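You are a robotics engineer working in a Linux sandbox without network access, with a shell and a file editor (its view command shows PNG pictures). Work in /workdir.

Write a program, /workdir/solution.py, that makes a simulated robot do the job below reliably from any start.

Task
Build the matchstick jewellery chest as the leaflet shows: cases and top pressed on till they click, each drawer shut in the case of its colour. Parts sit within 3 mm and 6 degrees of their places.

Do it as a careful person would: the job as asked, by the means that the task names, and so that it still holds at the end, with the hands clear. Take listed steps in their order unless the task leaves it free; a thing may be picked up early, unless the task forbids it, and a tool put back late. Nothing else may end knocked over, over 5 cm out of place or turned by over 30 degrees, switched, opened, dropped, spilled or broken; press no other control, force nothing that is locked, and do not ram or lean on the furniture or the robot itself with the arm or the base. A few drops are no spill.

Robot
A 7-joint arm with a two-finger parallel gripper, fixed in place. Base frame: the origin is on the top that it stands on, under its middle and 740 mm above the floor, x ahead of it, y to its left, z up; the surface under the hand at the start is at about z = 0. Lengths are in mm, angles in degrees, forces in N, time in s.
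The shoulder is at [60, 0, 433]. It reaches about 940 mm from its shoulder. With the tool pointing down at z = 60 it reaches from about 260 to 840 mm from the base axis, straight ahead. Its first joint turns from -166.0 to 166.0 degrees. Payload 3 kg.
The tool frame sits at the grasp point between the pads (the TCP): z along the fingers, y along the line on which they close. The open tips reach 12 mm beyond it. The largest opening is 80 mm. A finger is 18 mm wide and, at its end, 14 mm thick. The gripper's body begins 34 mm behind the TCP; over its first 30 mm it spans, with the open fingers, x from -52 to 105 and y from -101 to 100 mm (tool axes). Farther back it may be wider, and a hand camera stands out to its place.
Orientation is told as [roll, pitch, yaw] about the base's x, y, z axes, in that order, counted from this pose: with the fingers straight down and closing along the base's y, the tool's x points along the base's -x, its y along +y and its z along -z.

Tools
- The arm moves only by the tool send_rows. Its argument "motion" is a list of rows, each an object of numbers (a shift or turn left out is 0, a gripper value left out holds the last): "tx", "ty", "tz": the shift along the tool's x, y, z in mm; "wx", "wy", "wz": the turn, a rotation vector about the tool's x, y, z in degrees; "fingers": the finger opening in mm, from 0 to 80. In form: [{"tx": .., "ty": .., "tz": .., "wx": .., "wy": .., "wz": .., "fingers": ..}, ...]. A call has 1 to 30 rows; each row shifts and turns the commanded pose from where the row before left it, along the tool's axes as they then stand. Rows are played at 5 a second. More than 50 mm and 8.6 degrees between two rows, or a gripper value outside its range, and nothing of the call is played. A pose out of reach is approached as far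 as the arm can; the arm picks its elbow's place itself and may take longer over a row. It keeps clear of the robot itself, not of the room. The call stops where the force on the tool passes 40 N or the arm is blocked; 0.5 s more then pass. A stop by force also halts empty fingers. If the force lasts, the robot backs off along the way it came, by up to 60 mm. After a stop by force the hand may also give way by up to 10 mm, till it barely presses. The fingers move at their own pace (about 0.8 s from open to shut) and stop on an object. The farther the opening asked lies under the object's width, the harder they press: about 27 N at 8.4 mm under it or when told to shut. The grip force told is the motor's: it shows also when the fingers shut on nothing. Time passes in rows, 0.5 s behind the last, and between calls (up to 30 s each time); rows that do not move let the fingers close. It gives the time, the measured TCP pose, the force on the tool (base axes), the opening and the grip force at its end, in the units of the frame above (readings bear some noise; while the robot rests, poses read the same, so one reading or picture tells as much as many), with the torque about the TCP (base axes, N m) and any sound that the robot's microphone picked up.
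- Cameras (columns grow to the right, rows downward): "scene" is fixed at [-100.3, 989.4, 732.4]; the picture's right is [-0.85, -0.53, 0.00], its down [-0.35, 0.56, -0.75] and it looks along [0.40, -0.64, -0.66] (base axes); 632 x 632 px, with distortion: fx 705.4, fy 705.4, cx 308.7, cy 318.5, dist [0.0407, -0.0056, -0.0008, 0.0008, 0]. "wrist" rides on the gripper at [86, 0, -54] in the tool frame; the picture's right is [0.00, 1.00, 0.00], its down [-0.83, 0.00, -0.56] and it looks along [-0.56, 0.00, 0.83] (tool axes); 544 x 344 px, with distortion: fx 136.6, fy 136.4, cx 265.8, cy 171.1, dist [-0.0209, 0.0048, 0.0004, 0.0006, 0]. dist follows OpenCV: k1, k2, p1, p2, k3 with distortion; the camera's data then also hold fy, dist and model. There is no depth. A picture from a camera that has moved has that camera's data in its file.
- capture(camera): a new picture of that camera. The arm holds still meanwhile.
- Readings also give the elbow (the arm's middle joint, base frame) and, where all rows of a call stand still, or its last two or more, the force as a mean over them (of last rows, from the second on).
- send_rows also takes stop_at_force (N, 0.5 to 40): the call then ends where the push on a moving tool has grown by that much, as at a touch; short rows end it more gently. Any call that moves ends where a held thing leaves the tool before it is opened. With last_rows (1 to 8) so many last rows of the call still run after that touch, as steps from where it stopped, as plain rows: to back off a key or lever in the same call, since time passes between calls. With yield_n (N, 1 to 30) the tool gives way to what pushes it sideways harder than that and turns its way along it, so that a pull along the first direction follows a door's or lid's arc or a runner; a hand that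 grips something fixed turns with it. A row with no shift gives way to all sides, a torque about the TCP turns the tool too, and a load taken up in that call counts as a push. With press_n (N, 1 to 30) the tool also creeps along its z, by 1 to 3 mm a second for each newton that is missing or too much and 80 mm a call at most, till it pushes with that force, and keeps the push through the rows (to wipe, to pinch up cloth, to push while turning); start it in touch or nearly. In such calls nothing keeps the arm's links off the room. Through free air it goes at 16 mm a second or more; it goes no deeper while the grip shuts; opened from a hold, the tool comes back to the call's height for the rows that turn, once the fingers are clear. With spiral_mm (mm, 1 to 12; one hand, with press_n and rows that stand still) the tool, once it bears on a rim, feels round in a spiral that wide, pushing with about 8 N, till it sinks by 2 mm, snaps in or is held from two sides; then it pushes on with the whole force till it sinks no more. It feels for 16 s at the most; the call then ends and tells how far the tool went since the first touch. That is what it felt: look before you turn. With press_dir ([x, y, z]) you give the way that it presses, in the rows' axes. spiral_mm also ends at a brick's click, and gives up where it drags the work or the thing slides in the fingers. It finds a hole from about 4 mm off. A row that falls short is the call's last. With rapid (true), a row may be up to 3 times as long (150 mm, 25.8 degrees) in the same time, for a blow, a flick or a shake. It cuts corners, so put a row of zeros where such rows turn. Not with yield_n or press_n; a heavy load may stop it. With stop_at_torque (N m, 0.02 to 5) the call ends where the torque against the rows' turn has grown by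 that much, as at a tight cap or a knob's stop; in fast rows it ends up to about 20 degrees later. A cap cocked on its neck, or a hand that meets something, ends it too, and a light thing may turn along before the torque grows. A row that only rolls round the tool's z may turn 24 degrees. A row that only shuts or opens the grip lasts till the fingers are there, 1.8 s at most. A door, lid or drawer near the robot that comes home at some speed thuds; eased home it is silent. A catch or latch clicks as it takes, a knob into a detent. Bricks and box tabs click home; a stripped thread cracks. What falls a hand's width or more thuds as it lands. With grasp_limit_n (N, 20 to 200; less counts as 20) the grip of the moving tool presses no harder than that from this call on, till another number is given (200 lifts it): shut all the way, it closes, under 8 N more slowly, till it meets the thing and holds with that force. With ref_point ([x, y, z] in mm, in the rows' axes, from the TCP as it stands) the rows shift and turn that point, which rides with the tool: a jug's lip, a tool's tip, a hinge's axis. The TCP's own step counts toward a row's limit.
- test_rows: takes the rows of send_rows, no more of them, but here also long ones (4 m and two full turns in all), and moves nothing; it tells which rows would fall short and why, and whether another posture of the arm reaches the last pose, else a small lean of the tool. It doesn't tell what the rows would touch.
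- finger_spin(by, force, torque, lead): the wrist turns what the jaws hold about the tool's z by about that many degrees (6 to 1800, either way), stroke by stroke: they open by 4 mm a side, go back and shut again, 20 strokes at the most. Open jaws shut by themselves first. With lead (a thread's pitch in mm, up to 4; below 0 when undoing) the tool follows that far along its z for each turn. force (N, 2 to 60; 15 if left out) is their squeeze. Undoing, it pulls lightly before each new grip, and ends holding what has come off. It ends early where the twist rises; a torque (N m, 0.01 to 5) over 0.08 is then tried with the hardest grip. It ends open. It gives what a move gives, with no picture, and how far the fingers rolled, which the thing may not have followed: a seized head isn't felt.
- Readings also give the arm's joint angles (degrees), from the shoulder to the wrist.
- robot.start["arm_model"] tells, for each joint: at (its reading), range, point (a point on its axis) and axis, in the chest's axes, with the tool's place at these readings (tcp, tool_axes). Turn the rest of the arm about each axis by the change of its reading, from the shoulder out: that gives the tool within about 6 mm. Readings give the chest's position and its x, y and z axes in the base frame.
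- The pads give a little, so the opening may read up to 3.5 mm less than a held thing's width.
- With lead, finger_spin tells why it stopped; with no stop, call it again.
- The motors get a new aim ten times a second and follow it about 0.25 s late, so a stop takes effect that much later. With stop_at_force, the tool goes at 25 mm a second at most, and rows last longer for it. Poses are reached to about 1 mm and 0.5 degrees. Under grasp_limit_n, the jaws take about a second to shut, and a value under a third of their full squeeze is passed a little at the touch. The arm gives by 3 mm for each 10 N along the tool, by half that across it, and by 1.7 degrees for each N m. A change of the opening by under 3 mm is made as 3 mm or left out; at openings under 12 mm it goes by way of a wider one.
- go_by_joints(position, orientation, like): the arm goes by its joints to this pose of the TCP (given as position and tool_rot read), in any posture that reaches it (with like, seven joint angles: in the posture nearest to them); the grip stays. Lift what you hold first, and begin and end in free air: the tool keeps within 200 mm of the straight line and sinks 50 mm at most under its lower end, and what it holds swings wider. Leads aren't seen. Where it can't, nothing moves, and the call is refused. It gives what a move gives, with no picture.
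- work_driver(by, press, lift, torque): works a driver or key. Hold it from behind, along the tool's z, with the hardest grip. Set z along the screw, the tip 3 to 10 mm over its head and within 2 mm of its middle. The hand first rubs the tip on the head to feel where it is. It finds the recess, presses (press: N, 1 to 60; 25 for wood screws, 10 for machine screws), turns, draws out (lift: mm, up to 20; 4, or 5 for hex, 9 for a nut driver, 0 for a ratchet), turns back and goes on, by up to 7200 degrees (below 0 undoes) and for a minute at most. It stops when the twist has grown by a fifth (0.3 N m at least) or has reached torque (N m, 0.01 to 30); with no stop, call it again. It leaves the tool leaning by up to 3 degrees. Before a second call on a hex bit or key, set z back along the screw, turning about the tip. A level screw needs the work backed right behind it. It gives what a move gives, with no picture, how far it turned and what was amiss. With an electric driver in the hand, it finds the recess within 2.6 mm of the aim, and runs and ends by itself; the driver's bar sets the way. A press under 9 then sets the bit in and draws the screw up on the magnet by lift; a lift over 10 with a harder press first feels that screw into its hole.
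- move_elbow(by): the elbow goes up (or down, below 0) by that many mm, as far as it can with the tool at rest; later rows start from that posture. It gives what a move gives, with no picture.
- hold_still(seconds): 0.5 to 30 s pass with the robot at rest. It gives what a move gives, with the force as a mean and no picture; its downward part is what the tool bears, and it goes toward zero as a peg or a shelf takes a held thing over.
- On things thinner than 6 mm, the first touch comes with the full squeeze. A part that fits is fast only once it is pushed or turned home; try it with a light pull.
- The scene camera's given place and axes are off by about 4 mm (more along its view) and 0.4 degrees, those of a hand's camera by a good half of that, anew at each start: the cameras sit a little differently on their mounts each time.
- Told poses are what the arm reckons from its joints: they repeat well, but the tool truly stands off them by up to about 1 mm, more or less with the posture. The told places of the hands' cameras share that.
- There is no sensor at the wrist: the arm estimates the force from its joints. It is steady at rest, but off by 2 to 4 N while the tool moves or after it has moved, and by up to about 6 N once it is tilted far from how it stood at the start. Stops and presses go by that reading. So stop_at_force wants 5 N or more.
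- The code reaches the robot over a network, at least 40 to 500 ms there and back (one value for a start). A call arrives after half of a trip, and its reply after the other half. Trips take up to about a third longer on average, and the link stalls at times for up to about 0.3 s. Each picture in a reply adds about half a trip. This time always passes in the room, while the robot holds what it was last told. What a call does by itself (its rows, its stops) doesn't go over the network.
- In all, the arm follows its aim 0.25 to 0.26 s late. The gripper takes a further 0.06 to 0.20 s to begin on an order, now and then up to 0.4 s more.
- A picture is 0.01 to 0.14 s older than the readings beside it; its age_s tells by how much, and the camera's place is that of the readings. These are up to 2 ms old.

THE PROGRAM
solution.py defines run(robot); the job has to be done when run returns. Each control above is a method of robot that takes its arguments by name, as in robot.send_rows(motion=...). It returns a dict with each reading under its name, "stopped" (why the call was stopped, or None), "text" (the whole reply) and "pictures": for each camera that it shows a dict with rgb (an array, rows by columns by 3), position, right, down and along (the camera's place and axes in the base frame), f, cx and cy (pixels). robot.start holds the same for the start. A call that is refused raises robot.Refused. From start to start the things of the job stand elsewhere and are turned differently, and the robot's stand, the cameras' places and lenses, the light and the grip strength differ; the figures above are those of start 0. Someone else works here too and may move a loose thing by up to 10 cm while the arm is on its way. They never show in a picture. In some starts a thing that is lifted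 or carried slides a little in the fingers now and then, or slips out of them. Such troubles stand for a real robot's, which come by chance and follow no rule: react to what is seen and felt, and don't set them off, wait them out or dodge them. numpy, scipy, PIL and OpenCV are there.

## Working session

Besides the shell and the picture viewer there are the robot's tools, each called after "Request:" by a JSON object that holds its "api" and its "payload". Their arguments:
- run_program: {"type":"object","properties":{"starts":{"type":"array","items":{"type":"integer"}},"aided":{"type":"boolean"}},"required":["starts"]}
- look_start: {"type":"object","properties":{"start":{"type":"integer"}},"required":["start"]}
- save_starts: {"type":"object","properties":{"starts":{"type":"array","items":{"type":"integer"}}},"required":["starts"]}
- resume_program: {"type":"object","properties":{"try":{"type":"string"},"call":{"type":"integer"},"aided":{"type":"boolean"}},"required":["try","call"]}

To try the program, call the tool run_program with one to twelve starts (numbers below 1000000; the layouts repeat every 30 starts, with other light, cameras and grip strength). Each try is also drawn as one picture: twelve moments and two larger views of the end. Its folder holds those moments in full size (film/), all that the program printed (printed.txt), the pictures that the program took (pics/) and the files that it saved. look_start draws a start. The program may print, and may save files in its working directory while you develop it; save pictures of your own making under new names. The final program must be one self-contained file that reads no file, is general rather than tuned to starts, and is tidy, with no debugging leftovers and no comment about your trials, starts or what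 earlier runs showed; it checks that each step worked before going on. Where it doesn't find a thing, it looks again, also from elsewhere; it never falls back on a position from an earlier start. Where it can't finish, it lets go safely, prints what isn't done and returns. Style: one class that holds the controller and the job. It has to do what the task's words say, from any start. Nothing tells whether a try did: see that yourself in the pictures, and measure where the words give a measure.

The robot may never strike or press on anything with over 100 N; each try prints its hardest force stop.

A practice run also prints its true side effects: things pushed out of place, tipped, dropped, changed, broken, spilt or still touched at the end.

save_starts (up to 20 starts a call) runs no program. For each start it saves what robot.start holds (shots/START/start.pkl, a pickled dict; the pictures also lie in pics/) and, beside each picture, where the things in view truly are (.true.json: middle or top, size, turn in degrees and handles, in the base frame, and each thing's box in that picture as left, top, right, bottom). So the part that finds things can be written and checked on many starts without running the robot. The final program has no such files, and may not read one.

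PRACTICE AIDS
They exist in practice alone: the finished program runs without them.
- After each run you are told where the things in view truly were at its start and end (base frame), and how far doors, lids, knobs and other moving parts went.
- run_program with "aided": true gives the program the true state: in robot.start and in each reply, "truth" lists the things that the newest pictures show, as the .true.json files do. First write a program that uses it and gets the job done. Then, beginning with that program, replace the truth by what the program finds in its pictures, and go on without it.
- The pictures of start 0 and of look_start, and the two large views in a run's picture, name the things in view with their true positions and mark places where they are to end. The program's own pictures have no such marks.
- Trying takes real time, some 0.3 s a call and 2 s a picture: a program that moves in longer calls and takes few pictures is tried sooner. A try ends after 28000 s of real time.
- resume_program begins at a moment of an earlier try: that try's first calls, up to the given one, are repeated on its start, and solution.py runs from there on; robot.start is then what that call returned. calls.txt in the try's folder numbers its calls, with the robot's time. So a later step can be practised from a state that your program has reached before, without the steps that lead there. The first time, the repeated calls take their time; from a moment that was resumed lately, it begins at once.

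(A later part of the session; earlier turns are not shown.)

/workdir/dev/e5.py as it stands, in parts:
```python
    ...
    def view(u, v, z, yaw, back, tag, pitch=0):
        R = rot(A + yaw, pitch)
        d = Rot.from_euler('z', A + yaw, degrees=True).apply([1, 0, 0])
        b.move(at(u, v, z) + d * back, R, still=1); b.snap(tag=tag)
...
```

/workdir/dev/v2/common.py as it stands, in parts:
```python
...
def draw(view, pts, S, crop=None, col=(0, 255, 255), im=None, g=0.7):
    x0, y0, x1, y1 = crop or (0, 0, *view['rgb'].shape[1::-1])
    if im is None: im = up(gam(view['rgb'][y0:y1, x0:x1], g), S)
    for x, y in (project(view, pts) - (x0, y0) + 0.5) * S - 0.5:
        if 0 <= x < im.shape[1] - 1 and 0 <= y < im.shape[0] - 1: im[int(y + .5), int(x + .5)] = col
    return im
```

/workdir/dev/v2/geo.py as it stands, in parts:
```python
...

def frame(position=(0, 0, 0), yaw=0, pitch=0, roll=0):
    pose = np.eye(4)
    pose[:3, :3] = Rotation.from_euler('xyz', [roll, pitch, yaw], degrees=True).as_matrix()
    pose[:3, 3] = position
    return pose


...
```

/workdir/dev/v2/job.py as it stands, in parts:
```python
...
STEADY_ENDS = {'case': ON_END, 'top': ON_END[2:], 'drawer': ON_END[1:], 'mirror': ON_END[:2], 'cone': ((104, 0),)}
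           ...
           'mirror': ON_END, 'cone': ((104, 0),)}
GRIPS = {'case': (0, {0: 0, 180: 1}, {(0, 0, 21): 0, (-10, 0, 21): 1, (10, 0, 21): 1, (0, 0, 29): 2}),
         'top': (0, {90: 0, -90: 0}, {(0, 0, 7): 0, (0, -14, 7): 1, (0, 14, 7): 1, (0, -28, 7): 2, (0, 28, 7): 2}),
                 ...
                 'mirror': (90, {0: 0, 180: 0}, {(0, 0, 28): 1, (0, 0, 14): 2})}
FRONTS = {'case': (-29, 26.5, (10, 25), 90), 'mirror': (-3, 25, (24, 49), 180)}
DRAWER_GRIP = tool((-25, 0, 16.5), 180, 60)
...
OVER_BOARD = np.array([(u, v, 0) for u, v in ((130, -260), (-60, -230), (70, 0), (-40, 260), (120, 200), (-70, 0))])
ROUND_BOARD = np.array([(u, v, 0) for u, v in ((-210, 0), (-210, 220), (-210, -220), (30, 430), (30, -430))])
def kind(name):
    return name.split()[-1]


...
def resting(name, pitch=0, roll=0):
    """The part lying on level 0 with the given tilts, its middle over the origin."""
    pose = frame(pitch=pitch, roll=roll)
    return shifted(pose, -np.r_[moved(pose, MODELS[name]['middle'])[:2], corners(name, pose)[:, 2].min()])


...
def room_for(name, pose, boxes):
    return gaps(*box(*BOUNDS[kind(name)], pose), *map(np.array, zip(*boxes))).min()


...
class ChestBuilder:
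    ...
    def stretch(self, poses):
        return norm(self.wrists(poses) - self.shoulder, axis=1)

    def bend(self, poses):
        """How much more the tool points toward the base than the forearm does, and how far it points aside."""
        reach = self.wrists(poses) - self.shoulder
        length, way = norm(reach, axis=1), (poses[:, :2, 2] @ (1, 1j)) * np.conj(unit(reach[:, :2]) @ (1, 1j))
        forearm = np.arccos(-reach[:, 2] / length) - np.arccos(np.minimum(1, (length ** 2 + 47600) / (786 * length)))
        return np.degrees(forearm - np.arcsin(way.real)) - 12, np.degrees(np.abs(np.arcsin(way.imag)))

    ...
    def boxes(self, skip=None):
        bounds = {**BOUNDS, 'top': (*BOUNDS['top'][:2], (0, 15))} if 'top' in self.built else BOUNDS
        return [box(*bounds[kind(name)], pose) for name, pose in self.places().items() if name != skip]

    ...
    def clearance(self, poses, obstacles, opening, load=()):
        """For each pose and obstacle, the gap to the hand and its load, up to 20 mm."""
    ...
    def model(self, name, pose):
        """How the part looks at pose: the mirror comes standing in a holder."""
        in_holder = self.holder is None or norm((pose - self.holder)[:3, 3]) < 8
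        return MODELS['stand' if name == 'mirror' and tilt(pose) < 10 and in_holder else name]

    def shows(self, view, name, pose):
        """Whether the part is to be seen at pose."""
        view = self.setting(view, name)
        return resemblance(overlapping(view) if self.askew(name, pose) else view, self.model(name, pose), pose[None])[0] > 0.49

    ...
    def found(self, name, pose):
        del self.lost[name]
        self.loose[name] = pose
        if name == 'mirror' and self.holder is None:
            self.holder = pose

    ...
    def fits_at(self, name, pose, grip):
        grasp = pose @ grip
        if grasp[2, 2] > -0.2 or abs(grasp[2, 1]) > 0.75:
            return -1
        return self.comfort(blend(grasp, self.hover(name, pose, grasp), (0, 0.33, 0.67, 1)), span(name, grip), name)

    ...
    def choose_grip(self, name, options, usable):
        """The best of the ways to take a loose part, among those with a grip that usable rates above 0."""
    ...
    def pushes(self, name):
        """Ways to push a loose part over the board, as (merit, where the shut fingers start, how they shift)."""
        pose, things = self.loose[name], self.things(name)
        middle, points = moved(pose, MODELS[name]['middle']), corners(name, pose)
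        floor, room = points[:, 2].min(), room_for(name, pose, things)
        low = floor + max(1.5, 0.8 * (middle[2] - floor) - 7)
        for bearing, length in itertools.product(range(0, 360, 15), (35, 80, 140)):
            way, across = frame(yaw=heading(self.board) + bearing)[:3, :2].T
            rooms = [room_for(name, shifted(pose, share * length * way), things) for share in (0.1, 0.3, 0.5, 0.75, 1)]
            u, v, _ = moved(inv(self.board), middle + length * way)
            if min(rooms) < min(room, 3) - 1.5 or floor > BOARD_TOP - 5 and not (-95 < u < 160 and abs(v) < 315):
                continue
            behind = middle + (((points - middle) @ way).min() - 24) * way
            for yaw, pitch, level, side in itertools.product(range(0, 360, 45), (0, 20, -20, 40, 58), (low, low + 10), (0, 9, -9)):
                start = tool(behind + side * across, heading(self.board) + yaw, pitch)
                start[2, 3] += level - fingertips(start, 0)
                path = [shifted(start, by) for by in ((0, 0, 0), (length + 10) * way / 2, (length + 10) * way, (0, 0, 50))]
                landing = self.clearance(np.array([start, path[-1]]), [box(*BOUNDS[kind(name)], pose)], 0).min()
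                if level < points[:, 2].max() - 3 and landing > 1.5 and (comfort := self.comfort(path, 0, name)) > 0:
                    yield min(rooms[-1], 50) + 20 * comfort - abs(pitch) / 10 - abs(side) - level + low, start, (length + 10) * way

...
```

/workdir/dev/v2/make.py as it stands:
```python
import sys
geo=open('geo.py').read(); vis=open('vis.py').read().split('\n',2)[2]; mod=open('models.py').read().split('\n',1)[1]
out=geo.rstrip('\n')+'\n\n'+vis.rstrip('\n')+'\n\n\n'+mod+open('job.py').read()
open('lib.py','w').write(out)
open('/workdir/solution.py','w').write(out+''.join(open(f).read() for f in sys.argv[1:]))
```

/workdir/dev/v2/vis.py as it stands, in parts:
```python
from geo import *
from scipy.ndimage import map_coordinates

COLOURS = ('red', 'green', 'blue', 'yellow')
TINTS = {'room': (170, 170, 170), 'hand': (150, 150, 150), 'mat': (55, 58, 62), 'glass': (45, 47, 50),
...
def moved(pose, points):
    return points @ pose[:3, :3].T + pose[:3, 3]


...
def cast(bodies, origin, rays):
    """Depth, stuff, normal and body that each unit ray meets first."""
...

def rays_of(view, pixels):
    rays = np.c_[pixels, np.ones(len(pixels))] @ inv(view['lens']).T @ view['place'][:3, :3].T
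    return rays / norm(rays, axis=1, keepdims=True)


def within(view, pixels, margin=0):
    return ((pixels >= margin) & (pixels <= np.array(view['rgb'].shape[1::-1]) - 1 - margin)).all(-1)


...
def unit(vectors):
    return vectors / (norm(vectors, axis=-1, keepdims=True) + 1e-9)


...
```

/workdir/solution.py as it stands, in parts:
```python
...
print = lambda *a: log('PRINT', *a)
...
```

```bash
cd /workdir/dev/v2 && cp job.py job_039.py && python make.py && cd /workdir && wc solution.py && python - <<'E'
import ast,re,collections
src=open('/workdir/solution.py').read()
t=ast.parse(src)
names=collections.Counter()
for n in ast.walk(t):
    if isinstance(n,ast.Name) and isinstance(n.ctx,ast.Load): names[n.id]+=1
    if isinstance(n,ast.Attribute) and isinstance(n.ctx,ast.Load): names[n.attr]+=1
defs=[]
for n in ast.walk(t):
    if isinstance(n,ast.FunctionDef): defs.append(n.name)
    if isinstance(n,(ast.Import,ast.ImportFrom)): defs+= [(a.asname or a.name) for a in n.names]
for n in t.body:
    if isinstance(n,ast.Assign):
        for g in n.targets:
            if isinstance(g,ast.Name): defs.append(g.id)
print('unused',[d for d in defs if not names[d]])
print('dups',[d for d,c in collections.Counter(defs).items() if c>1])
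for f in ast.walk(t):
    if isinstance(f,ast.FunctionDef):
        st={n.id for n in ast.walk(f) if isinstance(n,ast.Name) and isinstance(n.ctx,ast.Store)}|{a.arg for a in f.args.args}
        ld={n.id for n in ast.walk(f) if isinstance(n,ast.Name) and isinstance(n.ctx,ast.Load)}
        u=st-ld-{'_','self'}
        if u: print(f.name,u)
L=[len(l) for l in src.split('\n')]
print(max(L),sum(l>120 for l in L),sum(l>130 for l in L))
print([l for l in src.split('\n') if '#' in l])
E
sed -n 70,90p solution.py; sed -n 438,452p solution.py; sed -n 488,502p solution.py
```

```text
 1555  9968 82498 solution.py
unused ['rays_of', '__init__']
dups []
134 47 7
["# ---- the things: x points to the back of the chest, z up from a part's underside", '    # ---- the arm', '    # ---- keeping clear', '    # ---- seeing', '    # ---- taking and putting down', '    # ---- the job']
    i, j = [1, 2, 0], [2, 0, 1]
    edges = (np.abs(shift[..., j, None] * turn[..., i, :] - shift[..., i, None] * turn[..., j, :])
             - halves_a[..., i, None] * size[..., j, :] - halves_a[..., j, None] * size[..., i, :]
             - halves_b[..., None, i] * size[..., j] - halves_b[..., None, j] * size[..., i])
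    edges = np.where(size < 0.999, edges / np.sqrt(np.maximum(1 - turn ** 2, 1e-6)), -np.inf)
    return np.maximum(np.maximum(faces_a.max(-1), faces_b.max(-1)), edges.max((-1, -2)))


COLOURS = ('red', 'green', 'blue', 'yellow')
TINTS = {'room': (170, 170, 170), 'hand': (150, 150, 150), 'mat': (55, 58, 62), 'glass': (45, 47, 50),
         'wood': (179, 122, 66), 'sticks': (114, 80, 44), 'pale': (175, 132, 78), 'brown': (95, 55, 31), 'dark': (28, 19, 11),
         'felt': (60, 15, 12), 'red': (120, 25, 16), 'green': (30, 70, 24), 'blue': (24, 36, 95), 'yellow': (160, 122, 25)}
STUFF = {name: k for k, name in enumerate(TINTS)}
PAINT = np.array(list(TINTS.values()), float)


def moved(pose, points):
    return points @ pose[:3, :3].T + pose[:3, 3]


def prism(stuff, bottom, top):


def colourful(view, places, size):
    """Those places at which the picture shows something with colour that is not accounted for."""
    pixels = project(view, places)
    inside = within(view, pixels, 4)
    x, y = pixels[inside].astype(int).T
    colour = np.where(view['mask'], 0, 1 - view['likeness'][STUFF['room']] / 100)
    return places[inside][cv2.blur(colour, (size, size))[y, x] > 0.2]


# ---- the things: x points to the back of the chest, z up from a part's underside


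def case_shape(colour):
    **{side + ' cone': shape(turned('wood', (8.7, 8.7), (0, 10.1)), turned('wood', (8.7, 2.5), (10.1, 33.6)))
       for side in ('left', 'right')},
    **{colour + ' case': case_shape(colour) for colour in COLOURS},
    **{colour + ' drawer': drawer_shape(colour) for colour in COLOURS}}
MODELS['stand'] = shape(*MODELS['mirror']['solids'], *MODELS['holder']['solids'])
MODELS['nest'] = shape(*MODELS['cleats']['solids'], *MODELS['foot']['solids'])
MODELS['bench'] = shape(*MODELS['nest']['solids'], *MODELS['board']['solids'])

HERE = np.eye(4)
BOARD = (-120, 180), (-340, 340)
BOARD_TOP = 27
SEATS = {'foot': frame()}
SEATS.update({c + ' case': frame((0, 0, 14.2 + 30 * k)) for k, c in enumerate(COLOURS)})
SEATS['top'] = frame((0, 0, 134.2))
SEATS.update({c + ' drawer': frame((-2.5, 0, 21.4 + 30 * k)) for k, c in enumerate(COLOURS)})
```

```bash
cd /workdir/dev/v2 && grep -l rays_of *.py; python - <<'E'
import re
v=open('vis.py').read()
a=v.index('def rays_of'); b=v.index('def within')
v=v[:a]+v[b:]
v=v.replace("from scipy.ndimage import map_coordinates\n\nCOLOURS","\n\n# ---- shapes made of convex solids, and how to find them in pictures\n\nCOLOURS")
open('vis.py','w').write(v)
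g=open('geo.py').read()
g='''"""Builds the matchstick jewellery chest: four cases, the top, four drawers, the mirror and two ring cones.

Every part is found by fitting its shape to pictures of the hand's camera. Poses are 4 x 4 matrices in the base frame,
lengths are in mm, angles in degrees and forces in N.
"""
'''+g.replace("\n\ndef frame(","\n\n# ---- poses and boxes\n\ndef frame(",1)
open('geo.py','w').write(g)
m=open('models.py').read()
m=m.replace("underside\n\n\ndef case_shape","underside\n\ndef case_shape")
open('models.py','w').write(m)
j=open('job.py').read()
j=j.replace("\nHERE = np.eye(4)\n","\n\n# ---- where the parts go, how they may lie and how they are held\n\nHERE = np.eye(4)\n",1)
j=j.replace("GRIPS = {'case': (0, {0: 0, 180: 1}","# For each kind: the best pitch of the tool, and the costs of its yaws and of the points that it may hold.\nGRIPS = {'case': (0, {0: 0, 180: 1}",1)
j=j.replace("FRONTS = {","# For each kind: the x of its front, the y of the rim, the z range of the opening, and the turn that looks alike.\nFRONTS = {",1)
open('job.py','w').write(j)
E
head -8 vis.py; python make.py; sed -n 1,25p ../../solution.py; grep -n -B3 -A3 '^# ' ../../solution.py | cut -c1-140; awk 'length>128{print NR": "$0}' ../../solution.py
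```

```text
common.py
lib.py
vis.py
vis_034.py
vis_036.py
vis_037.py
from geo import *


# ---- shapes made of convex solids, and how to find them in pictures

COLOURS = ('red', 'green', 'blue', 'yellow')
TINTS = {'room': (170, 170, 170), 'hand': (150, 150, 150), 'mat': (55, 58, 62), 'glass': (45, 47, 50),
         'wood': (179, 122, 66), 'sticks': (114, 80, 44), 'pale': (175, 132, 78), 'brown': (95, 55, 31), 'dark': (28, 19, 11),
"""Builds the matchstick jewellery chest: four cases, the top, four drawers, the mirror and two ring cones.

Every part is found by fitting its shape to pictures of the hand's camera. Poses are 4 x 4 matrices in the base frame,
lengths are in mm, angles in degrees and forces in N.
"""
import contextlib
import itertools

import cv2
import numpy as np
from numpy.linalg import inv, norm
from scipy.sparse import csr_matrix
from scipy.sparse.csgraph import dijkstra
from scipy.spatial import cKDTree
from scipy.spatial.transform import Rotation


# ---- poses and boxes

def frame(position=(0, 0, 0), yaw=0, pitch=0, roll=0):
    pose = np.eye(4)
    pose[:3, :3] = Rotation.from_euler('xyz', [roll, pitch, yaw], degrees=True).as_matrix()
    pose[:3, 3] = position
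    return pose

15-from scipy.spatial.transform import Rotation
16-
17-
18:# ---- poses and boxes
19-
20-def frame(position=(0, 0, 0), yaw=0, pitch=0, roll=0):
21-    pose = np.eye(4)
--
82-    return np.maximum(np.maximum(faces_a.max(-1), faces_b.max(-1)), edges.max((-1, -2)))
83-
84-
85:# ---- shapes made of convex solids, and how to find them in pictures
86-
87-COLOURS = ('red', 'green', 'blue', 'yellow')
88-TINTS = {'room': (170, 170, 170), 'hand': (150, 150, 150), 'mat': (55, 58, 62), 'glass': (45, 47, 50),
--
450-    return places[inside][cv2.blur(colour, (size, size))[y, x] > 0.2]
451-
452-
453:# ---- the things: x points to the back of the chest, z up from a part's underside
454-
455-def case_shape(colour):
456-    return shape(block('sticks', 28.8, 29, (0, 26.7)), block('dark', (-28.82, -20), 23.7, (7.7, 26.7)),
--
517-STEADY_ENDS = {'case': ON_END, 'top': ON_END[2:], 'drawer': ON_END[1:], 'mirror': ON_END[:2], 'cone': ((104, 0),)}
518-TUMBLES = {'case': (*ON_END, (180, 0)), 'top': (*ON_END, (166, 0)), 'drawer': (*ON_END[1:], (180, 0)),
519-           'mirror': ON_END, 'cone': ((104, 0),)}
520:# For each kind: the best pitch of the tool, and the costs of its yaws and of the points that it may hold.
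521-GRIPS = {'case': (0, {0: 0, 180: 1}, {(0, 0, 21): 0, (-10, 0, 21): 1, (10, 0, 21): 1, (0, 0, 29): 2}),
522-         'top': (0, {90: 0, -90: 0}, {(0, 0, 7): 0, (0, -14, 7): 1, (0, 14, 7): 1, (0, -28, 7): 2, (0, 28, 7): 2}),
523-         'drawer': (0, {0: 0, 180: 0}, {(-2, 0, 10): 0, (-13, 0, 10): 0.5, (9, 0, 10): 0.5, (19, 0, 10): 1.5}),
--
526-INTERIM_GRIPS = {'case': (0, {90: 3, -90: 3}, {(0, y, z): z / 20 for y in (-20, 20) for z in (15, 25)}),
527-                 'drawer': (0, {90: 3, -90: 3}, {(0, -17, 10): 0, (0, 17, 10): 0}),
528-                 'mirror': (90, {0: 0, 180: 0}, {(0, 0, 28): 1, (0, 0, 14): 2})}
529:# For each kind: the x of its front, the y of the rim, the z range of the opening, and the turn that looks alike.
530-FRONTS = {'case': (-29, 26.5, (10, 25), 90), 'mirror': (-3, 25, (24, 49), 180)}
531-DRAWER_GRIP = tool((-25, 0, 16.5), 180, 60)
532-HAND = [box((-21, 21), (-101, 101), (-100, -34)), box((-54, -20), (-17, 17), (-84, -46)),
215:     contrast = here * (here / (norm(change, axis=2)[:, 1:-1] + 1e-2)) / (8 + 0.15 * level[:, 1:-1] + 12 / np.sqrt(counts)[:, None])
260:             change = np.linalg.solve(normal, 2 * rates.T @ (weights * offsets) - state / np.maximum(scales, 1e-3) * (scales > 0))
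336:     ways = np.einsum('ni,nij->nj', view['place'][:3, 3] - poses[:, :3, 3] - poses[:, :3, :3] @ model['middle'], poses[:, :3, :3])
431:     hull = np.concatenate([model['edges'][:, 0] + share * np.diff(model['edges'], axis=1)[:, 0] for share in (0, 0.25, 0.5, 0.75)])
586:     if ((rays @ pose[:3, 0] < distance / 620) | (cast(view['others'], origin, rays)[0] < distance) | ~within(view, pixels)).any():
730:         yaw, pitch, roll = np.degrees(np.arctan2([turn[1, 0], -turn[2, 0], turn[2, 1]], [turn[0, 0], norm(turn[2, 1:3]), turn[2, 2]]))
805:         end_gaps, end_stretch, end_bend = self.clearance(ends, obstacles, self.opening, load), self.stretch(ends), self.bend(ends)[0]
988:         seeds[:, :3, :3] = Rotation.from_rotvec(draw.normal(0, 18, (len(seeds), 3)), degrees=True).as_matrix() @ seeds[:, :3, :3]
1021:             if rating > least and name in self.lost and room_for(name, pose, self.boxes()) > -5 and self.shows(views[0], name, pose):
1064:         for spot in sorted([last, *moved(self.board, np.r_[OVER_BOARD, ROUND_BOARD])], key=lambda spot: norm((spot - last)[:2])):
1207:             choice = self.choose_grip(name, options, lambda grip: any(self.fits_at(name, place, grip) > 0.7 for place in places))
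1262:         turned = [spot @ frame(yaw=yaw) for spot in roomy[:2] + roomy[4::3] for yaw in self.random.permutation(range(0, 360, 90))]
1323:             for yaw, pitch, level, side in itertools.product(range(0, 360, 45), (0, 20, -20, 40, 58), (low, low + 10), (0, 9, -9)):
1329:                     yield min(rooms[-1], 50) + 20 * comfort - abs(pitch) / 10 - abs(side) - level + low, start, (length + 10) * way
```

```bash
cd /workdir/dev/v2 && python - <<'E'
def sub(f,a,b):
    s=open(f).read(); assert s.count(a)==1,(f,a,s.count(a)); open(f,'w').write(s.replace(a,b))
sub('vis.py',"""    contrast = here * (here / (norm(change, axis=2)[:, 1:-1] + 1e-2)) / (8 + 0.15 * level[:, 1:-1] + 12 / np.sqrt(counts)[:, None])
""","""    noise = 8 + 0.15 * level[:, 1:-1] + 12 / np.sqrt(counts)[:, None]
    contrast = here * (here / (norm(change, axis=2)[:, 1:-1] + 1e-2)) / noise
""")
sub('vis.py',"""            change = np.linalg.solve(normal, 2 * rates.T @ (weights * offsets) - state / np.maximum(scales, 1e-3) * (scales > 0))
""","""            drift = state / np.maximum(scales, 1e-3) * (scales > 0)
            change = np.linalg.solve(normal, 2 * rates.T @ (weights * offsets) - drift)
""")
sub('vis.py',"""    ways = np.einsum('ni,nij->nj', view['place'][:3, 3] - poses[:, :3, 3] - poses[:, :3, :3] @ model['middle'], poses[:, :3, :3])
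    ways = np.rint(4 * unit(ways)).astype(int)
""","""    to_camera = view['place'][:3, 3] - poses[:, :3, 3] - poses[:, :3, :3] @ model['middle']
    ways = np.rint(4 * unit(np.einsum('ni,nij->nj', to_camera, poses[:, :3, :3]))).astype(int)
""")
sub('vis.py',"""    hull = np.concatenate([model['edges'][:, 0] + share * np.diff(model['edges'], axis=1)[:, 0] for share in (0, 0.25, 0.5, 0.75)])
""","""    starts, ends = model['edges'][:, 0], model['edges'][:, 1]
    hull = np.concatenate([starts + share * (ends - starts) for share in (0, 0.25, 0.5, 0.75)])
""")
sub('job.py',"""    if ((rays @ pose[:3, 0] < distance / 620) | (cast(view['others'], origin, rays)[0] < distance) | ~within(view, pixels)).any():
""","""    hidden = cast(view['others'], origin, rays)[0] < distance
    if ((rays @ pose[:3, 0] < distance / 620) | hidden | ~within(view, pixels)).any():
""")
sub('job.py',"""        yaw, pitch, roll = np.degrees(np.arctan2([turn[1, 0], -turn[2, 0], turn[2, 1]], [turn[0, 0], norm(turn[2, 1:3]), turn[2, 2]]))
""","""        sines, cosines = (turn[1, 0], -turn[2, 0], turn[2, 1]), (turn[0, 0], norm(turn[2, 1:3]), turn[2, 2])
        yaw, pitch, roll = np.degrees(np.arctan2(sines, cosines))
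""")
sub('job.py',"""        end_gaps, end_stretch, end_bend = self.clearance(ends, obstacles, self.opening, load), self.stretch(ends), self.bend(ends)[0]
""","""        end_gaps = self.clearance(ends, obstacles, self.opening, load)
        end_stretch, end_bend = self.stretch(ends), self.bend(ends)[0]
""")
sub('job.py',"""        seeds[:, :3, :3] = Rotation.from_rotvec(draw.normal(0, 18, (len(seeds), 3)), degrees=True).as_matrix() @ seeds[:, :3, :3]
""","""        sways = Rotation.from_rotvec(draw.normal(0, 18, (len(seeds), 3)), degrees=True)
        seeds[:, :3, :3] = sways.as_matrix() @ seeds[:, :3, :3]
""")
sub('job.py',"""            if rating > least and name in self.lost and room_for(name, pose, self.boxes()) > -5 and self.shows(views[0], name, pose):
                self.found(name, pose)
""","""            if (rating > least and name in self.lost and room_for(name, pose, self.boxes()) > -5
                    and self.shows(views[0], name, pose)):
                self.found(name, pose)
""")
sub('job.py',"""        for spot in sorted([last, *moved(self.board, np.r_[OVER_BOARD, ROUND_BOARD])], key=lambda spot: norm((spot - last)[:2])):
""","""        spots = [last, *moved(self.board, np.r_[OVER_BOARD, ROUND_BOARD])]
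        for spot in sorted(spots, key=lambda spot: norm((spot - last)[:2])):
""")
sub('job.py',"""            choice = self.choose_grip(name, options, lambda grip: any(self.fits_at(name, place, grip) > 0.7 for place in places))
""","""            choice = self.choose_grip(name, options,
                                      lambda grip: any(self.fits_at(name, place, grip) > 0.7 for place in places))
""")
sub('job.py',"""        turned = [spot @ frame(yaw=yaw) for spot in roomy[:2] + roomy[4::3] for yaw in self.random.permutation(range(0, 360, 90))]
        on_end = [spot @ resting(name, *tilts) for spot in turned for tilts in STEADY_ENDS[kind(name)]]
        if name != 'mirror':
            yield from (upright, turned)
""","""        any_way = [spot @ frame(yaw=yaw) for spot in roomy[:2] + roomy[4::3]
                   for yaw in self.random.permutation(range(0, 360, 90))]
        on_end = [spot @ resting(name, *tilts) for spot in any_way for tilts in STEADY_ENDS[kind(name)]]
        if name != 'mirror':
            yield from (upright, any_way)
""")
sub('job.py',"""            for yaw, pitch, level, side in itertools.product(range(0, 360, 45), (0, 20, -20, 40, 58), (low, low + 10), (0, 9, -9)):
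""","""            for yaw, pitch, level, side in stances:
""")
sub('job.py',"""        low = floor + max(1.5, 0.8 * (middle[2] - floor) - 7)
""","""        low = floor + max(1.5, 0.8 * (middle[2] - floor) - 7)
        stances = list(itertools.product(range(0, 360, 45), (0, 20, -20, 40, 58), (low, low + 10), (0, 9, -9)))
""")
sub('job.py',"""                    yield min(rooms[-1], 50) + 20 * comfort - abs(pitch) / 10 - abs(side) - level + low, start, (length + 10) * way
""","""                    merit = min(rooms[-1], 50) + 20 * comfort - abs(pitch) / 10 - abs(side) - level + low
                    yield merit, start, (length + 10) * way
""")
E
python make.py; awk 'length>124{print NR": "length}' ../../solution.py | wc -l; export OMP_NUM_THREADS=1; python -c "
import sys; sys.path.insert(0,'/workdir'); import solution; print('ok')"; sed -n 1,40p dry.py | head -60
```

```text
13
ok
"""Kinematic dry runs: dry.py MODE N [kinds]   MODE: std | moved | upright | tumbled"""
import sys,time,pickle,collections,traceback
from lib import *
np.set_printoptions(suppress=True,precision=0,linewidth=200)
LAY={'A':(0,(287,425),0),'B':(2,(287,475),0),'C':(15,(287,375),0),'D':(10,(237,425),0),'E':(1,(503,168),-45),'F':(9,(475,-187),-90)}
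STD={'red case':(-50,280),'green case':(80,160),'blue case':(-50,160),'yellow case':(80,280),'red drawer':(47,-245),'green drawer':(-53,-145),'blue drawer':(-53,-245),'yellow drawer':(47,-145),'top':(138,-160),'mirror':(142,0),'left cone':(138,-250),'right cone':(138,-305)}
import glob
def start(n): return pickle.load(open(glob.glob('/workdir/shots/%d/start.pkl'%n)[0],'rb'))
STARTS={k:start(v[0]) for k,v in LAY.items()}
class R:
    Refused=KeyError
    def __init__(s,st): s.start=st; s.b=None
    def test_rows(s,motion):
        q,p=s.b.joints,s.b.aim
        for row in motion:
            n=p@twist(np.array([row[k] for k in ('tx','ty','tz','wx','wy','wz')]))
            for w in blend(p,n,(.25,.5,.75,1)): q=step(q,w)
            p=n
            if short(q,p): s.b.notes.append('t'); return {'text':'fall short'}
        return {'text':''}
    def hold_still(s,seconds): return s.reply()
    def reply(s):
        b=s.b; t=Rotation.from_matrix((b.pose@DOWN)[:3,:3]).as_euler('xyz',degrees=True)
        return {'tool_rot':t,'position':b.pose[:3,3],'ft_force':(0,0,0),'opening':b.opening,'joint angles':b.joints,'text':'','stopped':None}
    def move_elbow(s,by):
        b=s.b
        for sg in (1,-1):
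            prev=None
            for _ in range(60):
                q0=b.joints; n=np.linalg.svd(jac(q0,b.pose)[0])[2][-1]; n=n*sg*np.sign(n[0]) if prev is None else n*np.sign(n@prev); prev=n
                q=step(q0+3*n,b.pose)
                if fk(q)[2][3,2]<fk(q0)[2][3,2]+0.02 or (q<=LO).any() or (q>=HI).any(): break
                b.joints=q
        return s.reply()
AM=STARTS['A']['arm_model']; LO,HI=np.array(AM['range']).T
def fk(q):
    link,ax,pt=frame((0,0,433.2)),[],[]
    for a,p,d in zip(np.array(AM['axis']),np.array(AM['point']),q-np.array(AM['at'])):
        t=cv2.Rodrigues(np.radians(d)*a)[0]; link=link@np.r_[np.c_[t,p-t@p],[(0,0,0,1)]]; ax.append(link[:3,:3]@a); pt.append(moved(link,p))
    return link@np.r_[np.r_[AM['tool_axes'],[AM['tcp']]].T,[(0,0,0,1)]],np.array(ax),np.array(pt)
```

Request:
{"api": "run_program", "payload": {"starts": [1020,1021,1022,1023,1024,1025,1026,1027,1028,1029], "aided": false}}

```text
start 1020: the program ran to its end; ended at 851 s after 558 calls; force stops 0; side effects: none; picture: runs/040_start1020/film.png
truly, at the start (base frame, mm): red little drawer middle [328.0, 180.0, 36.0], turned -90.0 degrees; green little drawer middle [228.0, 280.0, 36.0], turned -90.0 degrees; blue little drawer middle [228.0, 180.0, 36.0], turned -90.0 degrees; yellow little drawer middle [328.0, 280.0, 36.0], turned -90.0 degrees; little mirror middle [429.0, 425.0, 60.0], turned -90.0 degrees; ring cone middle [425.0, 175.0, 45.0], turned -90.0 degrees; ring cone middle [425.0, 120.0, 45.0], turned -90.0 degrees; red drawer case middle [237.0, 705.0, 44.0], turned -90.0 degrees; green drawer case middle [367.0, 585.0, 44.0], turned -90.0 degrees; blue drawer case middle [237.0, 585.0, 44.0], turned -90.0 degrees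; yellow drawer case middle [367.0, 705.0, 44.0], turned -90.0 degrees; chest top middle [425.0, 265.0, 40.0], turned -90.0 degrees; jewellery chest leaflet middle [589.0, 406.0, 133.0], turned -88.0 degrees; chest foot middle [287.0, 425.0, 36.0], turned -90.0 degrees; drawer work board middle [317.0, 425.0, 19.0], turned -90.0 degrees
truly, at the end (base frame, mm): red little drawer middle [279.0, 425.0, 58.0], turned -90.0 degrees; green little drawer middle [279.0, 425.0, 88.0], turned -90.0 degrees; blue little drawer middle [279.0, 425.0, 118.0], turned -90.0 degrees; yellow little drawer middle [279.0, 425.0, 148.0], turned -90.0 degrees; little mirror middle [306.0, 425.0, 202.0], turned -90.0 degrees; ring cone middle [276.0, 452.0, 194.0], turned -8.0 degrees; ring cone middle [276.0, 398.0, 194.0], turned -8.0 degrees; red drawer case middle [287.0, 425.0, 58.0], turned -90.0 degrees; green drawer case middle [287.0, 425.0, 88.0], turned -90.0 degrees; blue drawer case middle [287.0, 425.0, 118.0], turned -90.0 degrees; yellow drawer case middle [287.0, 425.0, 148.0], turned -90.0 degrees; chest top middle [287.0, 425.0, 174.0], turned -90.0 degrees; chest foot middle [287.0, 425.0, 36.0], turned -90.0 degrees; drawer work board middle [317.0, 425.0, 19.0], turned -90.0 degrees; jewellery chest leaflet middle [589.0, 406.0, 133.0], turned -88.0 degrees
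The chest is built.

start 1021: the program ran to its end; ended at 25400 s after 11993 calls; force stops 0; side effects: none; picture: runs/040_start1021/film.png
truly, at the start (base frame, mm): red little drawer middle [359.0, -34.0, 36.0], turned -135.0 degrees; green little drawer middle [360.0, 107.0, 36.0], turned -135.0 degrees; blue little drawer middle [289.0, 36.0, 36.0], turned -135.0 degrees; yellow little drawer middle [430.0, 36.0, 36.0], turned -135.0 degrees; little mirror middle [604.0, 68.0, 60.0], turned -135.0 degrees; ring cone middle [424.0, -106.0, 45.0], turned -135.0 degrees; ring cone middle [385.0, -145.0, 45.0], turned -135.0 degrees; red drawer case middle [666.0, 401.0, 44.0], turned -135.0 degrees; green drawer case middle [673.0, 225.0, 44.0], turned -135.0 degrees; blue drawer case middle [581.0, 317.0, 44.0], turned -135.0 degrees; yellow drawer case middle [758.0, 310.0, 44.0], turned -135.0 degrees; chest top middle [488.0, -43.0, 40.0], turned -135.0 degrees; chest foot middle [503.0, 168.0, 36.0], turned -135.0 degrees; drawer work board middle [525.0, 147.0, 19.0], turned -135.0 degrees; jewellery chest leaflet middle [747.0, -15.0, 133.0], turned -137.0 degrees
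truly, at the end (base frame, mm): red little drawer middle [498.0, 174.0, 58.0], turned -135.0 degrees; green little drawer middle [498.0, 174.0, 88.0], turned -135.0 degrees; blue little drawer middle [498.0, 174.0, 118.0], turned -135.0 degrees; yellow little drawer middle [498.0, 174.0, 148.0], turned -135.0 degrees; little mirror middle [732.0, 127.0, 23.0], turned -136.0 degrees; ring cone middle [424.0, -106.0, 45.0], turned -135.0 degrees; ring cone middle [385.0, -145.0, 45.0], turned -135.0 degrees; red drawer case middle [504.0, 168.0, 58.0], turned -135.0 degrees; green drawer case middle [504.0, 168.0, 88.0], turned -135.0 degrees; blue drawer case middle [504.0, 168.0, 118.0], turned -135.0 degrees; yellow drawer case middle [504.0, 168.0, 148.0], turned -135.0 degrees; chest top middle [504.0, 168.0, 174.0], turned -135.0 degrees; jewellery chest leaflet middle [756.0, -25.0, 133.0], turned -135.0 degrees; drawer work board middle [525.0, 147.0, 19.0], turned -135.0 degrees; chest foot middle [504.0, 168.0, 36.0], turned -135.0 degrees
Trouble: the mirror is not on its seat.
Trouble: the mirror is not in sight.
Trouble: the mirror is not in sight.
Trouble: no way to take the mirror.
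Trouble: no way to take the mirror.
Trouble: the mirror is not in sight.
Stopped, as the mirror could not be fitted. Not done: mirror, left cone, right cone.

start 1022: the program ran to its end; ended at 815 s after 541 calls; force stops 0; side effects: none; picture: runs/040_start1022/film.png
truly, at the start (base frame, mm): red little drawer middle [328.0, 230.0, 36.0], turned -90.0 degrees; green little drawer middle [228.0, 330.0, 36.0], turned -90.0 degrees; blue little drawer middle [228.0, 230.0, 36.0], turned -90.0 degrees; yellow little drawer middle [328.0, 330.0, 36.0], turned -90.0 degrees; little mirror middle [429.0, 475.0, 60.0], turned -90.0 degrees; ring cone middle [425.0, 225.0, 45.0], turned -90.0 degrees; ring cone middle [425.0, 170.0, 45.0], turned -90.0 degrees; red drawer case middle [237.0, 755.0, 44.0], turned -90.0 degrees; green drawer case middle [367.0, 635.0, 44.0], turned -90.0 degrees; blue drawer case middle [237.0, 635.0, 44.0], turned -90.0 degrees; yellow drawer case middle [367.0, 755.0, 44.0], turned -90.0 degrees; chest top middle [425.0, 315.0, 40.0], turned -90.0 degrees; chest foot middle [287.0, 475.0, 36.0], turned -90.0 degrees; drawer work board middle [317.0, 475.0, 19.0], turned -90.0 degrees
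truly, at the end (base frame, mm): red little drawer middle [278.0, 475.0, 58.0], turned -90.0 degrees; green little drawer middle [278.0, 475.0, 88.0], turned -90.0 degrees; blue little drawer middle [278.0, 475.0, 118.0], turned -90.0 degrees; yellow little drawer middle [278.0, 475.0, 148.0], turned -90.0 degrees; little mirror middle [306.0, 475.0, 202.0], turned -90.0 degrees; ring cone middle [276.0, 502.0, 194.0], turned -30.0 degrees; ring cone middle [275.0, 448.0, 194.0], turned -29.0 degrees; red drawer case middle [287.0, 475.0, 58.0], turned -90.0 degrees; green drawer case middle [287.0, 475.0, 88.0], turned -90.0 degrees; blue drawer case middle [287.0, 475.0, 118.0], turned -90.0 degrees; yellow drawer case middle [287.0, 475.0, 148.0], turned -90.0 degrees; chest top middle [287.0, 475.0, 174.0], turned -90.0 degrees; chest foot middle [287.0, 475.0, 36.0], turned -90.0 degrees; drawer work board middle [317.0, 475.0, 19.0], turned -90.0 degrees; jewellery chest leaflet middle [587.0, 475.0, 133.0], turned -90.0 degrees
The chest is built.

start 1023: the program ran to its end; ended at 953 s after 548 calls; force stops 0; side effects: none; picture: runs/040_start1023/film.png
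truly, at the start (base frame, mm): red little drawer middle [328.0, 180.0, 36.0], turned -90.0 degrees; green little drawer middle [228.0, 280.0, 36.0], turned -90.0 degrees; blue little drawer middle [228.0, 180.0, 36.0], turned -90.0 degrees; yellow little drawer middle [328.0, 280.0, 36.0], turned -90.0 degrees; little mirror middle [429.0, 425.0, 60.0], turned -90.0 degrees; ring cone middle [425.0, 175.0, 45.0], turned -90.0 degrees; ring cone middle [425.0, 120.0, 45.0], turned -90.0 degrees; red drawer case middle [237.0, 705.0, 44.0], turned -90.0 degrees; green drawer case middle [367.0, 585.0, 44.0], turned -90.0 degrees; blue drawer case middle [237.0, 585.0, 44.0], turned -90.0 degrees; yellow drawer case middle [367.0, 705.0, 44.0], turned -90.0 degrees; chest top middle [425.0, 265.0, 40.0], turned -90.0 degrees; jewellery chest leaflet middle [591.0, 348.0, 133.0], turned -90.0 degrees; chest foot middle [287.0, 425.0, 36.0], turned -90.0 degrees; drawer work board middle [317.0, 425.0, 19.0], turned -90.0 degrees
truly, at the end (base frame, mm): red little drawer middle [278.0, 425.0, 58.0], turned -91.0 degrees; green little drawer middle [278.0, 425.0, 88.0], turned -91.0 degrees; blue little drawer middle [279.0, 425.0, 118.0], turned -90.0 degrees; yellow little drawer middle [279.0, 425.0, 148.0], turned -91.0 degrees; little mirror middle [306.0, 425.0, 202.0], turned -90.0 degrees; ring cone middle [276.0, 452.0, 194.0], turned -20.0 degrees; ring cone middle [275.0, 398.0, 194.0], turned -12.0 degrees; red drawer case middle [287.0, 425.0, 58.0], turned -90.0 degrees; green drawer case middle [287.0, 425.0, 88.0], turned -90.0 degrees; blue drawer case middle [287.0, 425.0, 118.0], turned -90.0 degrees; yellow drawer case middle [287.0, 425.0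, 148.0], turned -91.0 degrees; chest top middle [287.0, 425.0, 174.0], turned -91.0 degrees; chest foot middle [287.0, 425.0, 36.0], turned -90.0 degrees; drawer work board middle [317.0, 425.0, 19.0], turned -90.0 degrees; jewellery chest leaflet middle [591.0, 348.0, 133.0], turned -90.0 degrees
The chest is built.

start 1024: the program ran to its end; ended at 845 s after 546 calls; force stops 0; side effects: none; picture: runs/040_start1024/film.png
truly, at the start (base frame, mm): red little drawer middle [328.0, 180.0, 36.0], turned -90.0 degrees; green little drawer middle [228.0, 280.0, 36.0], turned -90.0 degrees; blue little drawer middle [228.0, 180.0, 36.0], turned -90.0 degrees; yellow little drawer middle [328.0, 280.0, 36.0], turned -90.0 degrees; little mirror middle [429.0, 425.0, 60.0], turned -90.0 degrees; ring cone middle [425.0, 175.0, 45.0], turned -90.0 degrees; ring cone middle [425.0, 120.0, 45.0], turned -90.0 degrees; red drawer case middle [237.0, 705.0, 44.0], turned -90.0 degrees; green drawer case middle [367.0, 585.0, 44.0], turned -90.0 degrees; blue drawer case middle [237.0, 585.0, 44.0], turned -90.0 degrees; yellow drawer case middle [367.0, 705.0, 44.0], turned -90.0 degrees; chest top middle [425.0, 265.0, 40.0], turned -90.0 degrees; chest foot middle [287.0, 425.0, 36.0], turned -90.0 degrees; drawer work board middle [317.0, 425.0, 19.0], turned -90.0 degrees
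truly, at the end (base frame, mm): red little drawer middle [279.0, 426.0, 58.0], turned -90.0 degrees; green little drawer middle [279.0, 425.0, 88.0], turned -90.0 degrees; blue little drawer middle [279.0, 426.0, 118.0], turned -90.0 degrees; yellow little drawer middle [279.0, 426.0, 148.0], turned -90.0 degrees; little mirror middle [306.0, 425.0, 202.0], turned -90.0 degrees; ring cone middle [276.0, 399.0, 194.0], turned -14.0 degrees; ring cone middle [277.0, 452.0, 194.0], turned 101.0 degrees; red drawer case middle [287.0, 425.0, 58.0], turned -90.0 degrees; green drawer case middle [287.0, 425.0, 88.0], turned -90.0 degrees; blue drawer case middle [287.0, 425.0, 118.0], turned -90.0 degrees; yellow drawer case middle [287.0, 425.0, 148.0], turned -90.0 degrees; chest top middle [287.0, 425.0, 174.0], turned -90.0 degrees; chest foot middle [287.0, 425.0, 36.0], turned -90.0 degrees; drawer work board middle [317.0, 425.0, 19.0], turned -90.0 degrees; jewellery chest leaflet middle [589.0, 428.0, 133.0], turned -89.0 degrees
The chest is built.

start 1025: the program ran to its end; ended at 952 s after 587 calls; force stops 0; side effects: none; picture: runs/040_start1025/film.png
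truly, at the start (base frame, mm): red little drawer middle [328.0, 180.0, 36.0], turned -90.0 degrees; green little drawer middle [228.0, 280.0, 36.0], turned -90.0 degrees; blue little drawer middle [228.0, 180.0, 36.0], turned -90.0 degrees; yellow little drawer middle [328.0, 280.0, 36.0], turned -90.0 degrees; little mirror middle [429.0, 425.0, 60.0], turned -90.0 degrees; ring cone middle [425.0, 175.0, 45.0], turned -90.0 degrees; ring cone middle [425.0, 120.0, 45.0], turned -90.0 degrees; red drawer case middle [237.0, 705.0, 44.0], turned -90.0 degrees; green drawer case middle [367.0, 585.0, 44.0], turned -90.0 degrees; blue drawer case middle [237.0, 585.0, 44.0], turned -90.0 degrees; yellow drawer case middle [367.0, 705.0, 44.0], turned -90.0 degrees; chest top middle [425.0, 265.0, 40.0], turned -90.0 degrees; chest foot middle [287.0, 425.0, 36.0], turned -90.0 degrees; drawer work board middle [317.0, 425.0, 19.0], turned -90.0 degrees; jewellery chest leaflet middle [592.0, 414.0, 133.0], turned -88.0 degrees
truly, at the end (base frame, mm): red little drawer middle [279.0, 425.0, 58.0], turned -90.0 degrees; green little drawer middle [279.0, 425.0, 88.0], turned -90.0 degrees; blue little drawer middle [279.0, 425.0, 118.0], turned -90.0 degrees; yellow little drawer middle [279.0, 425.0, 148.0], turned -90.0 degrees; little mirror middle [306.0, 425.0, 202.0], turned -90.0 degrees; ring cone middle [276.0, 452.0, 194.0], turned -15.0 degrees; ring cone middle [276.0, 398.0, 194.0], turned -22.0 degrees; red drawer case middle [287.0, 425.0, 58.0], turned -90.0 degrees; green drawer case middle [287.0, 425.0, 88.0], turned -90.0 degrees; blue drawer case middle [287.0, 425.0, 118.0], turned -90.0 degrees; yellow drawer case middle [287.0, 425.0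, 148.0], turned -90.0 degrees; chest top middle [287.0, 425.0, 174.0], turned -90.0 degrees; chest foot middle [287.0, 425.0, 36.0], turned -90.0 degrees; drawer work board middle [317.0, 425.0, 19.0], turned -90.0 degrees; jewellery chest leaflet middle [592.0, 414.0, 133.0], turned -88.0 degrees
Trouble: the red case slipped out of the fingers.
The chest is built.

start 1026: the program ran to its end; ended at 1154 s after 664 calls; force stops 1, the hardest at 40 N; side effects: none; picture: runs/040_start1026/film.png
truly, at the start (base frame, mm): red little drawer middle [328.0, 180.0, 36.0], turned -90.0 degrees; green little drawer middle [228.0, 280.0, 36.0], turned -90.0 degrees; blue little drawer middle [228.0, 180.0, 36.0], turned -90.0 degrees; yellow little drawer middle [328.0, 280.0, 36.0], turned -90.0 degrees; little mirror middle [429.0, 425.0, 60.0], turned -90.0 degrees; ring cone middle [425.0, 175.0, 45.0], turned -90.0 degrees; ring cone middle [425.0, 120.0, 45.0], turned -90.0 degrees; red drawer case middle [237.0, 705.0, 44.0], turned -90.0 degrees; green drawer case middle [367.0, 585.0, 44.0], turned -90.0 degrees; blue drawer case middle [237.0, 585.0, 44.0], turned -90.0 degrees; yellow drawer case middle [367.0, 705.0, 44.0], turned -90.0 degrees; chest top middle [425.0, 265.0, 40.0], turned -90.0 degrees; chest foot middle [287.0, 425.0, 36.0], turned -90.0 degrees; drawer work board middle [317.0, 425.0, 19.0], turned -90.0 degrees
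truly, at the end (base frame, mm): red little drawer middle [279.0, 425.0, 58.0], turned -90.0 degrees; green little drawer middle [279.0, 425.0, 88.0], turned -90.0 degrees; blue little drawer middle [279.0, 426.0, 118.0], turned -90.0 degrees; yellow little drawer middle [279.0, 425.0, 148.0], turned -90.0 degrees; little mirror middle [307.0, 425.0, 202.0], turned -90.0 degrees; ring cone middle [276.0, 452.0, 194.0], turned -10.0 degrees; ring cone middle [277.0, 398.0, 194.0], turned -9.0 degrees; red drawer case middle [287.0, 425.0, 58.0], turned -90.0 degrees; green drawer case middle [287.0, 425.0, 88.0], turned -90.0 degrees; blue drawer case middle [287.0, 425.0, 118.0], turned -90.0 degrees; yellow drawer case middle [287.0, 425.0, 148.0], turned -90.0 degrees; chest top middle [287.0, 425.0, 174.0], turned -90.0 degrees; chest foot middle [287.0, 425.0, 36.0], turned -90.0 degrees; drawer work board middle [317.0, 425.0, 19.0], turned -90.0 degrees; jewellery chest leaflet middle [594.0, 424.0, 133.0], turned -90.0 degrees
Trouble: the arm was stopped on its way.
The chest is built.

start 1027: the program ran to its end; ended at 839 s after 535 calls; force stops 0; side effects: none; picture: runs/040_start1027/film.png
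truly, at the start (base frame, mm): red little drawer middle [359.0, -34.0, 36.0], turned -135.0 degrees; green little drawer middle [360.0, 107.0, 36.0], turned -135.0 degrees; blue little drawer middle [289.0, 36.0, 36.0], turned -135.0 degrees; yellow little drawer middle [430.0, 36.0, 36.0], turned -135.0 degrees; little mirror middle [604.0, 68.0, 60.0], turned -135.0 degrees; ring cone middle [424.0, -106.0, 45.0], turned -135.0 degrees; ring cone middle [385.0, -145.0, 45.0], turned -135.0 degrees; red drawer case middle [666.0, 401.0, 44.0], turned -135.0 degrees; green drawer case middle [673.0, 225.0, 44.0], turned -135.0 degrees; blue drawer case middle [581.0, 317.0, 44.0], turned -135.0 degrees; yellow drawer case middle [758.0, 310.0, 44.0], turned -135.0 degrees; chest top middle [488.0, -43.0, 40.0], turned -135.0 degrees; jewellery chest leaflet middle [682.0, -80.0, 133.0], turned -133.0 degrees; chest foot middle [503.0, 168.0, 36.0], turned -135.0 degrees; drawer work board middle [525.0, 147.0, 19.0], turned -135.0 degrees
truly, at the end (base frame, mm): red little drawer middle [497.0, 174.0, 58.0], turned -135.0 degrees; green little drawer middle [498.0, 174.0, 88.0], turned -135.0 degrees; blue little drawer middle [498.0, 174.0, 118.0], turned -135.0 degrees; yellow little drawer middle [498.0, 174.0, 148.0], turned -135.0 degrees; little mirror middle [517.0, 154.0, 202.0], turned -135.0 degrees; ring cone middle [477.0, 157.0, 194.0], turned -71.0 degrees; ring cone middle [515.0, 195.0, 194.0], turned 42.0 degrees; red drawer case middle [504.0, 168.0, 58.0], turned -135.0 degrees; green drawer case middle [504.0, 168.0, 88.0], turned -135.0 degrees; blue drawer case middle [504.0, 168.0, 118.0], turned -135.0 degrees; yellow drawer case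 middle [504.0, 168.0, 148.0], turned -135.0 degrees; chest top middle [504.0, 168.0, 174.0], turned -135.0 degrees; chest foot middle [504.0, 168.0, 36.0], turned -135.0 degrees; drawer work board middle [525.0, 147.0, 19.0], turned -135.0 degrees; jewellery chest leaflet middle [682.0, -80.0, 133.0], turned -133.0 degrees
The chest is built.

start 1028: the program ran to its end; ended at 6812 s after 3387 calls; force stops 0; side effects: none; picture: runs/040_start1028/film.png
truly, at the start (base frame, mm): red little drawer middle [328.0, 180.0, 36.0], turned -90.0 degrees; green little drawer middle [228.0, 280.0, 36.0], turned -90.0 degrees; blue little drawer middle [228.0, 180.0, 36.0], turned -90.0 degrees; yellow little drawer middle [328.0, 280.0, 36.0], turned -90.0 degrees; little mirror middle [429.0, 425.0, 60.0], turned -90.0 degrees; ring cone middle [425.0, 175.0, 45.0], turned -90.0 degrees; ring cone middle [425.0, 120.0, 45.0], turned -90.0 degrees; red drawer case middle [237.0, 705.0, 44.0], turned -90.0 degrees; green drawer case middle [367.0, 585.0, 44.0], turned -90.0 degrees; blue drawer case middle [237.0, 585.0, 44.0], turned -90.0 degrees; yellow drawer case middle [367.0, 705.0, 44.0], turned -90.0 degrees; chest top middle [425.0, 265.0, 40.0], turned -90.0 degrees; chest foot middle [287.0, 425.0, 36.0], turned -90.0 degrees; drawer work board middle [317.0, 425.0, 19.0], turned -90.0 degrees; jewellery chest leaflet middle [589.0, 432.0, 133.0], turned -90.0 degrees
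truly, at the end (base frame, mm): red little drawer middle [279.0, 425.0, 58.0], turned -90.0 degrees; green little drawer middle [279.0, 425.0, 88.0], turned -90.0 degrees; blue little drawer middle [279.0, 425.0, 118.0], turned -90.0 degrees; yellow little drawer middle [279.0, 425.0, 148.0], turned -90.0 degrees; little mirror middle [475.0, 427.0, 24.0], turned -90.0 degrees; ring cone middle [425.0, 175.0, 45.0], turned -90.0 degrees; ring cone middle [425.0, 120.0, 45.0], turned -90.0 degrees; red drawer case middle [287.0, 425.0, 58.0], turned -90.0 degrees; green drawer case middle [287.0, 425.0, 88.0], turned -90.0 degrees; blue drawer case middle [287.0, 425.0, 118.0], turned -90.0 degrees; yellow drawer case middle [287.0, 425.0, 148.0], turned -90.0 degrees; chest top middle [287.0, 425.0, 174.0], turned -90.0 degrees; jewellery chest leaflet middle [597.0, 430.0, 133.0], turned -88.0 degrees; drawer work board middle [317.0, 425.0, 19.0], turned -90.0 degrees; chest foot middle [287.0, 425.0, 36.0], turned -90.0 degrees
Trouble: the mirror is not on its seat.
Trouble: the mirror is not in sight.
Trouble: the mirror is not in sight.
Trouble: the mirror is not in sight.
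Trouble: the mirror is not in sight.
Trouble: the mirror is not in sight.
Stopped, as the mirror could not be fitted. Not done: mirror, left cone, right cone.

start 1029: the program ran to its end; ended at 968 s after 558 calls; force stops 0; side effects: none; picture: runs/040_start1029/film.png
truly, at the start (base frame, mm): red little drawer middle [230.0, -228.0, 36.0], turned 180.0 degrees; green little drawer middle [330.0, -128.0, 36.0], turned 180.0 degrees; blue little drawer middle [230.0, -128.0, 36.0], turned 180.0 degrees; yellow little drawer middle [330.0, -228.0, 36.0], turned 180.0 degrees; little mirror middle [475.0, -329.0, 60.0], turned 180.0 degrees; ring cone middle [225.0, -325.0, 45.0], turned 180.0 degrees; ring cone middle [170.0, -325.0, 45.0], turned 180.0 degrees; red drawer case middle [755.0, -137.0, 44.0], turned 180.0 degrees; green drawer case middle [635.0, -267.0, 44.0], turned 180.0 degrees; blue drawer case middle [635.0, -137.0, 44.0], turned 180.0 degrees; yellow drawer case middle [755.0, -267.0, 44.0], turned 180.0 degrees; chest top middle [315.0, -325.0, 40.0], turned 180.0 degrees; chest foot middle [475.0, -187.0, 36.0], turned 180.0 degrees; drawer work board middle [475.0, -217.0, 19.0], turned 180.0 degrees
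truly, at the end (base frame, mm): red little drawer middle [475.0, -179.0, 58.0], turned -180.0 degrees; green little drawer middle [475.0, -179.0, 88.0], turned 180.0 degrees; blue little drawer middle [476.0, -179.0, 118.0], turned -180.0 degrees; yellow little drawer middle [475.0, -179.0, 148.0], turned -179.0 degrees; little mirror middle [475.0, -206.0, 202.0], turned -179.0 degrees; ring cone middle [502.0, -175.0, 194.0], turned -96.0 degrees; ring cone middle [448.0, -176.0, 194.0], turned -105.0 degrees; red drawer case middle [475.0, -187.0, 58.0], turned -180.0 degrees; green drawer case middle [475.0, -187.0, 88.0], turned 180.0 degrees; blue drawer case middle [475.0, -187.0, 118.0], turned -180.0 degrees; yellow drawer case middle [475.0, -187.0, 148.0], turned -179.0 degrees; chest top middle [475.0, -187.0, 174.0], turned -180.0 degrees; chest foot middle [475.0, -187.0, 36.0], turned -180.0 degrees; drawer work board middle [475.0, -217.0, 19.0], turned 180.0 degrees; jewellery chest leaflet middle [515.0, -497.0, 133.0], turned -180.0 degrees
Trouble: the green case slipped out of the fingers.
The chest is built.
```

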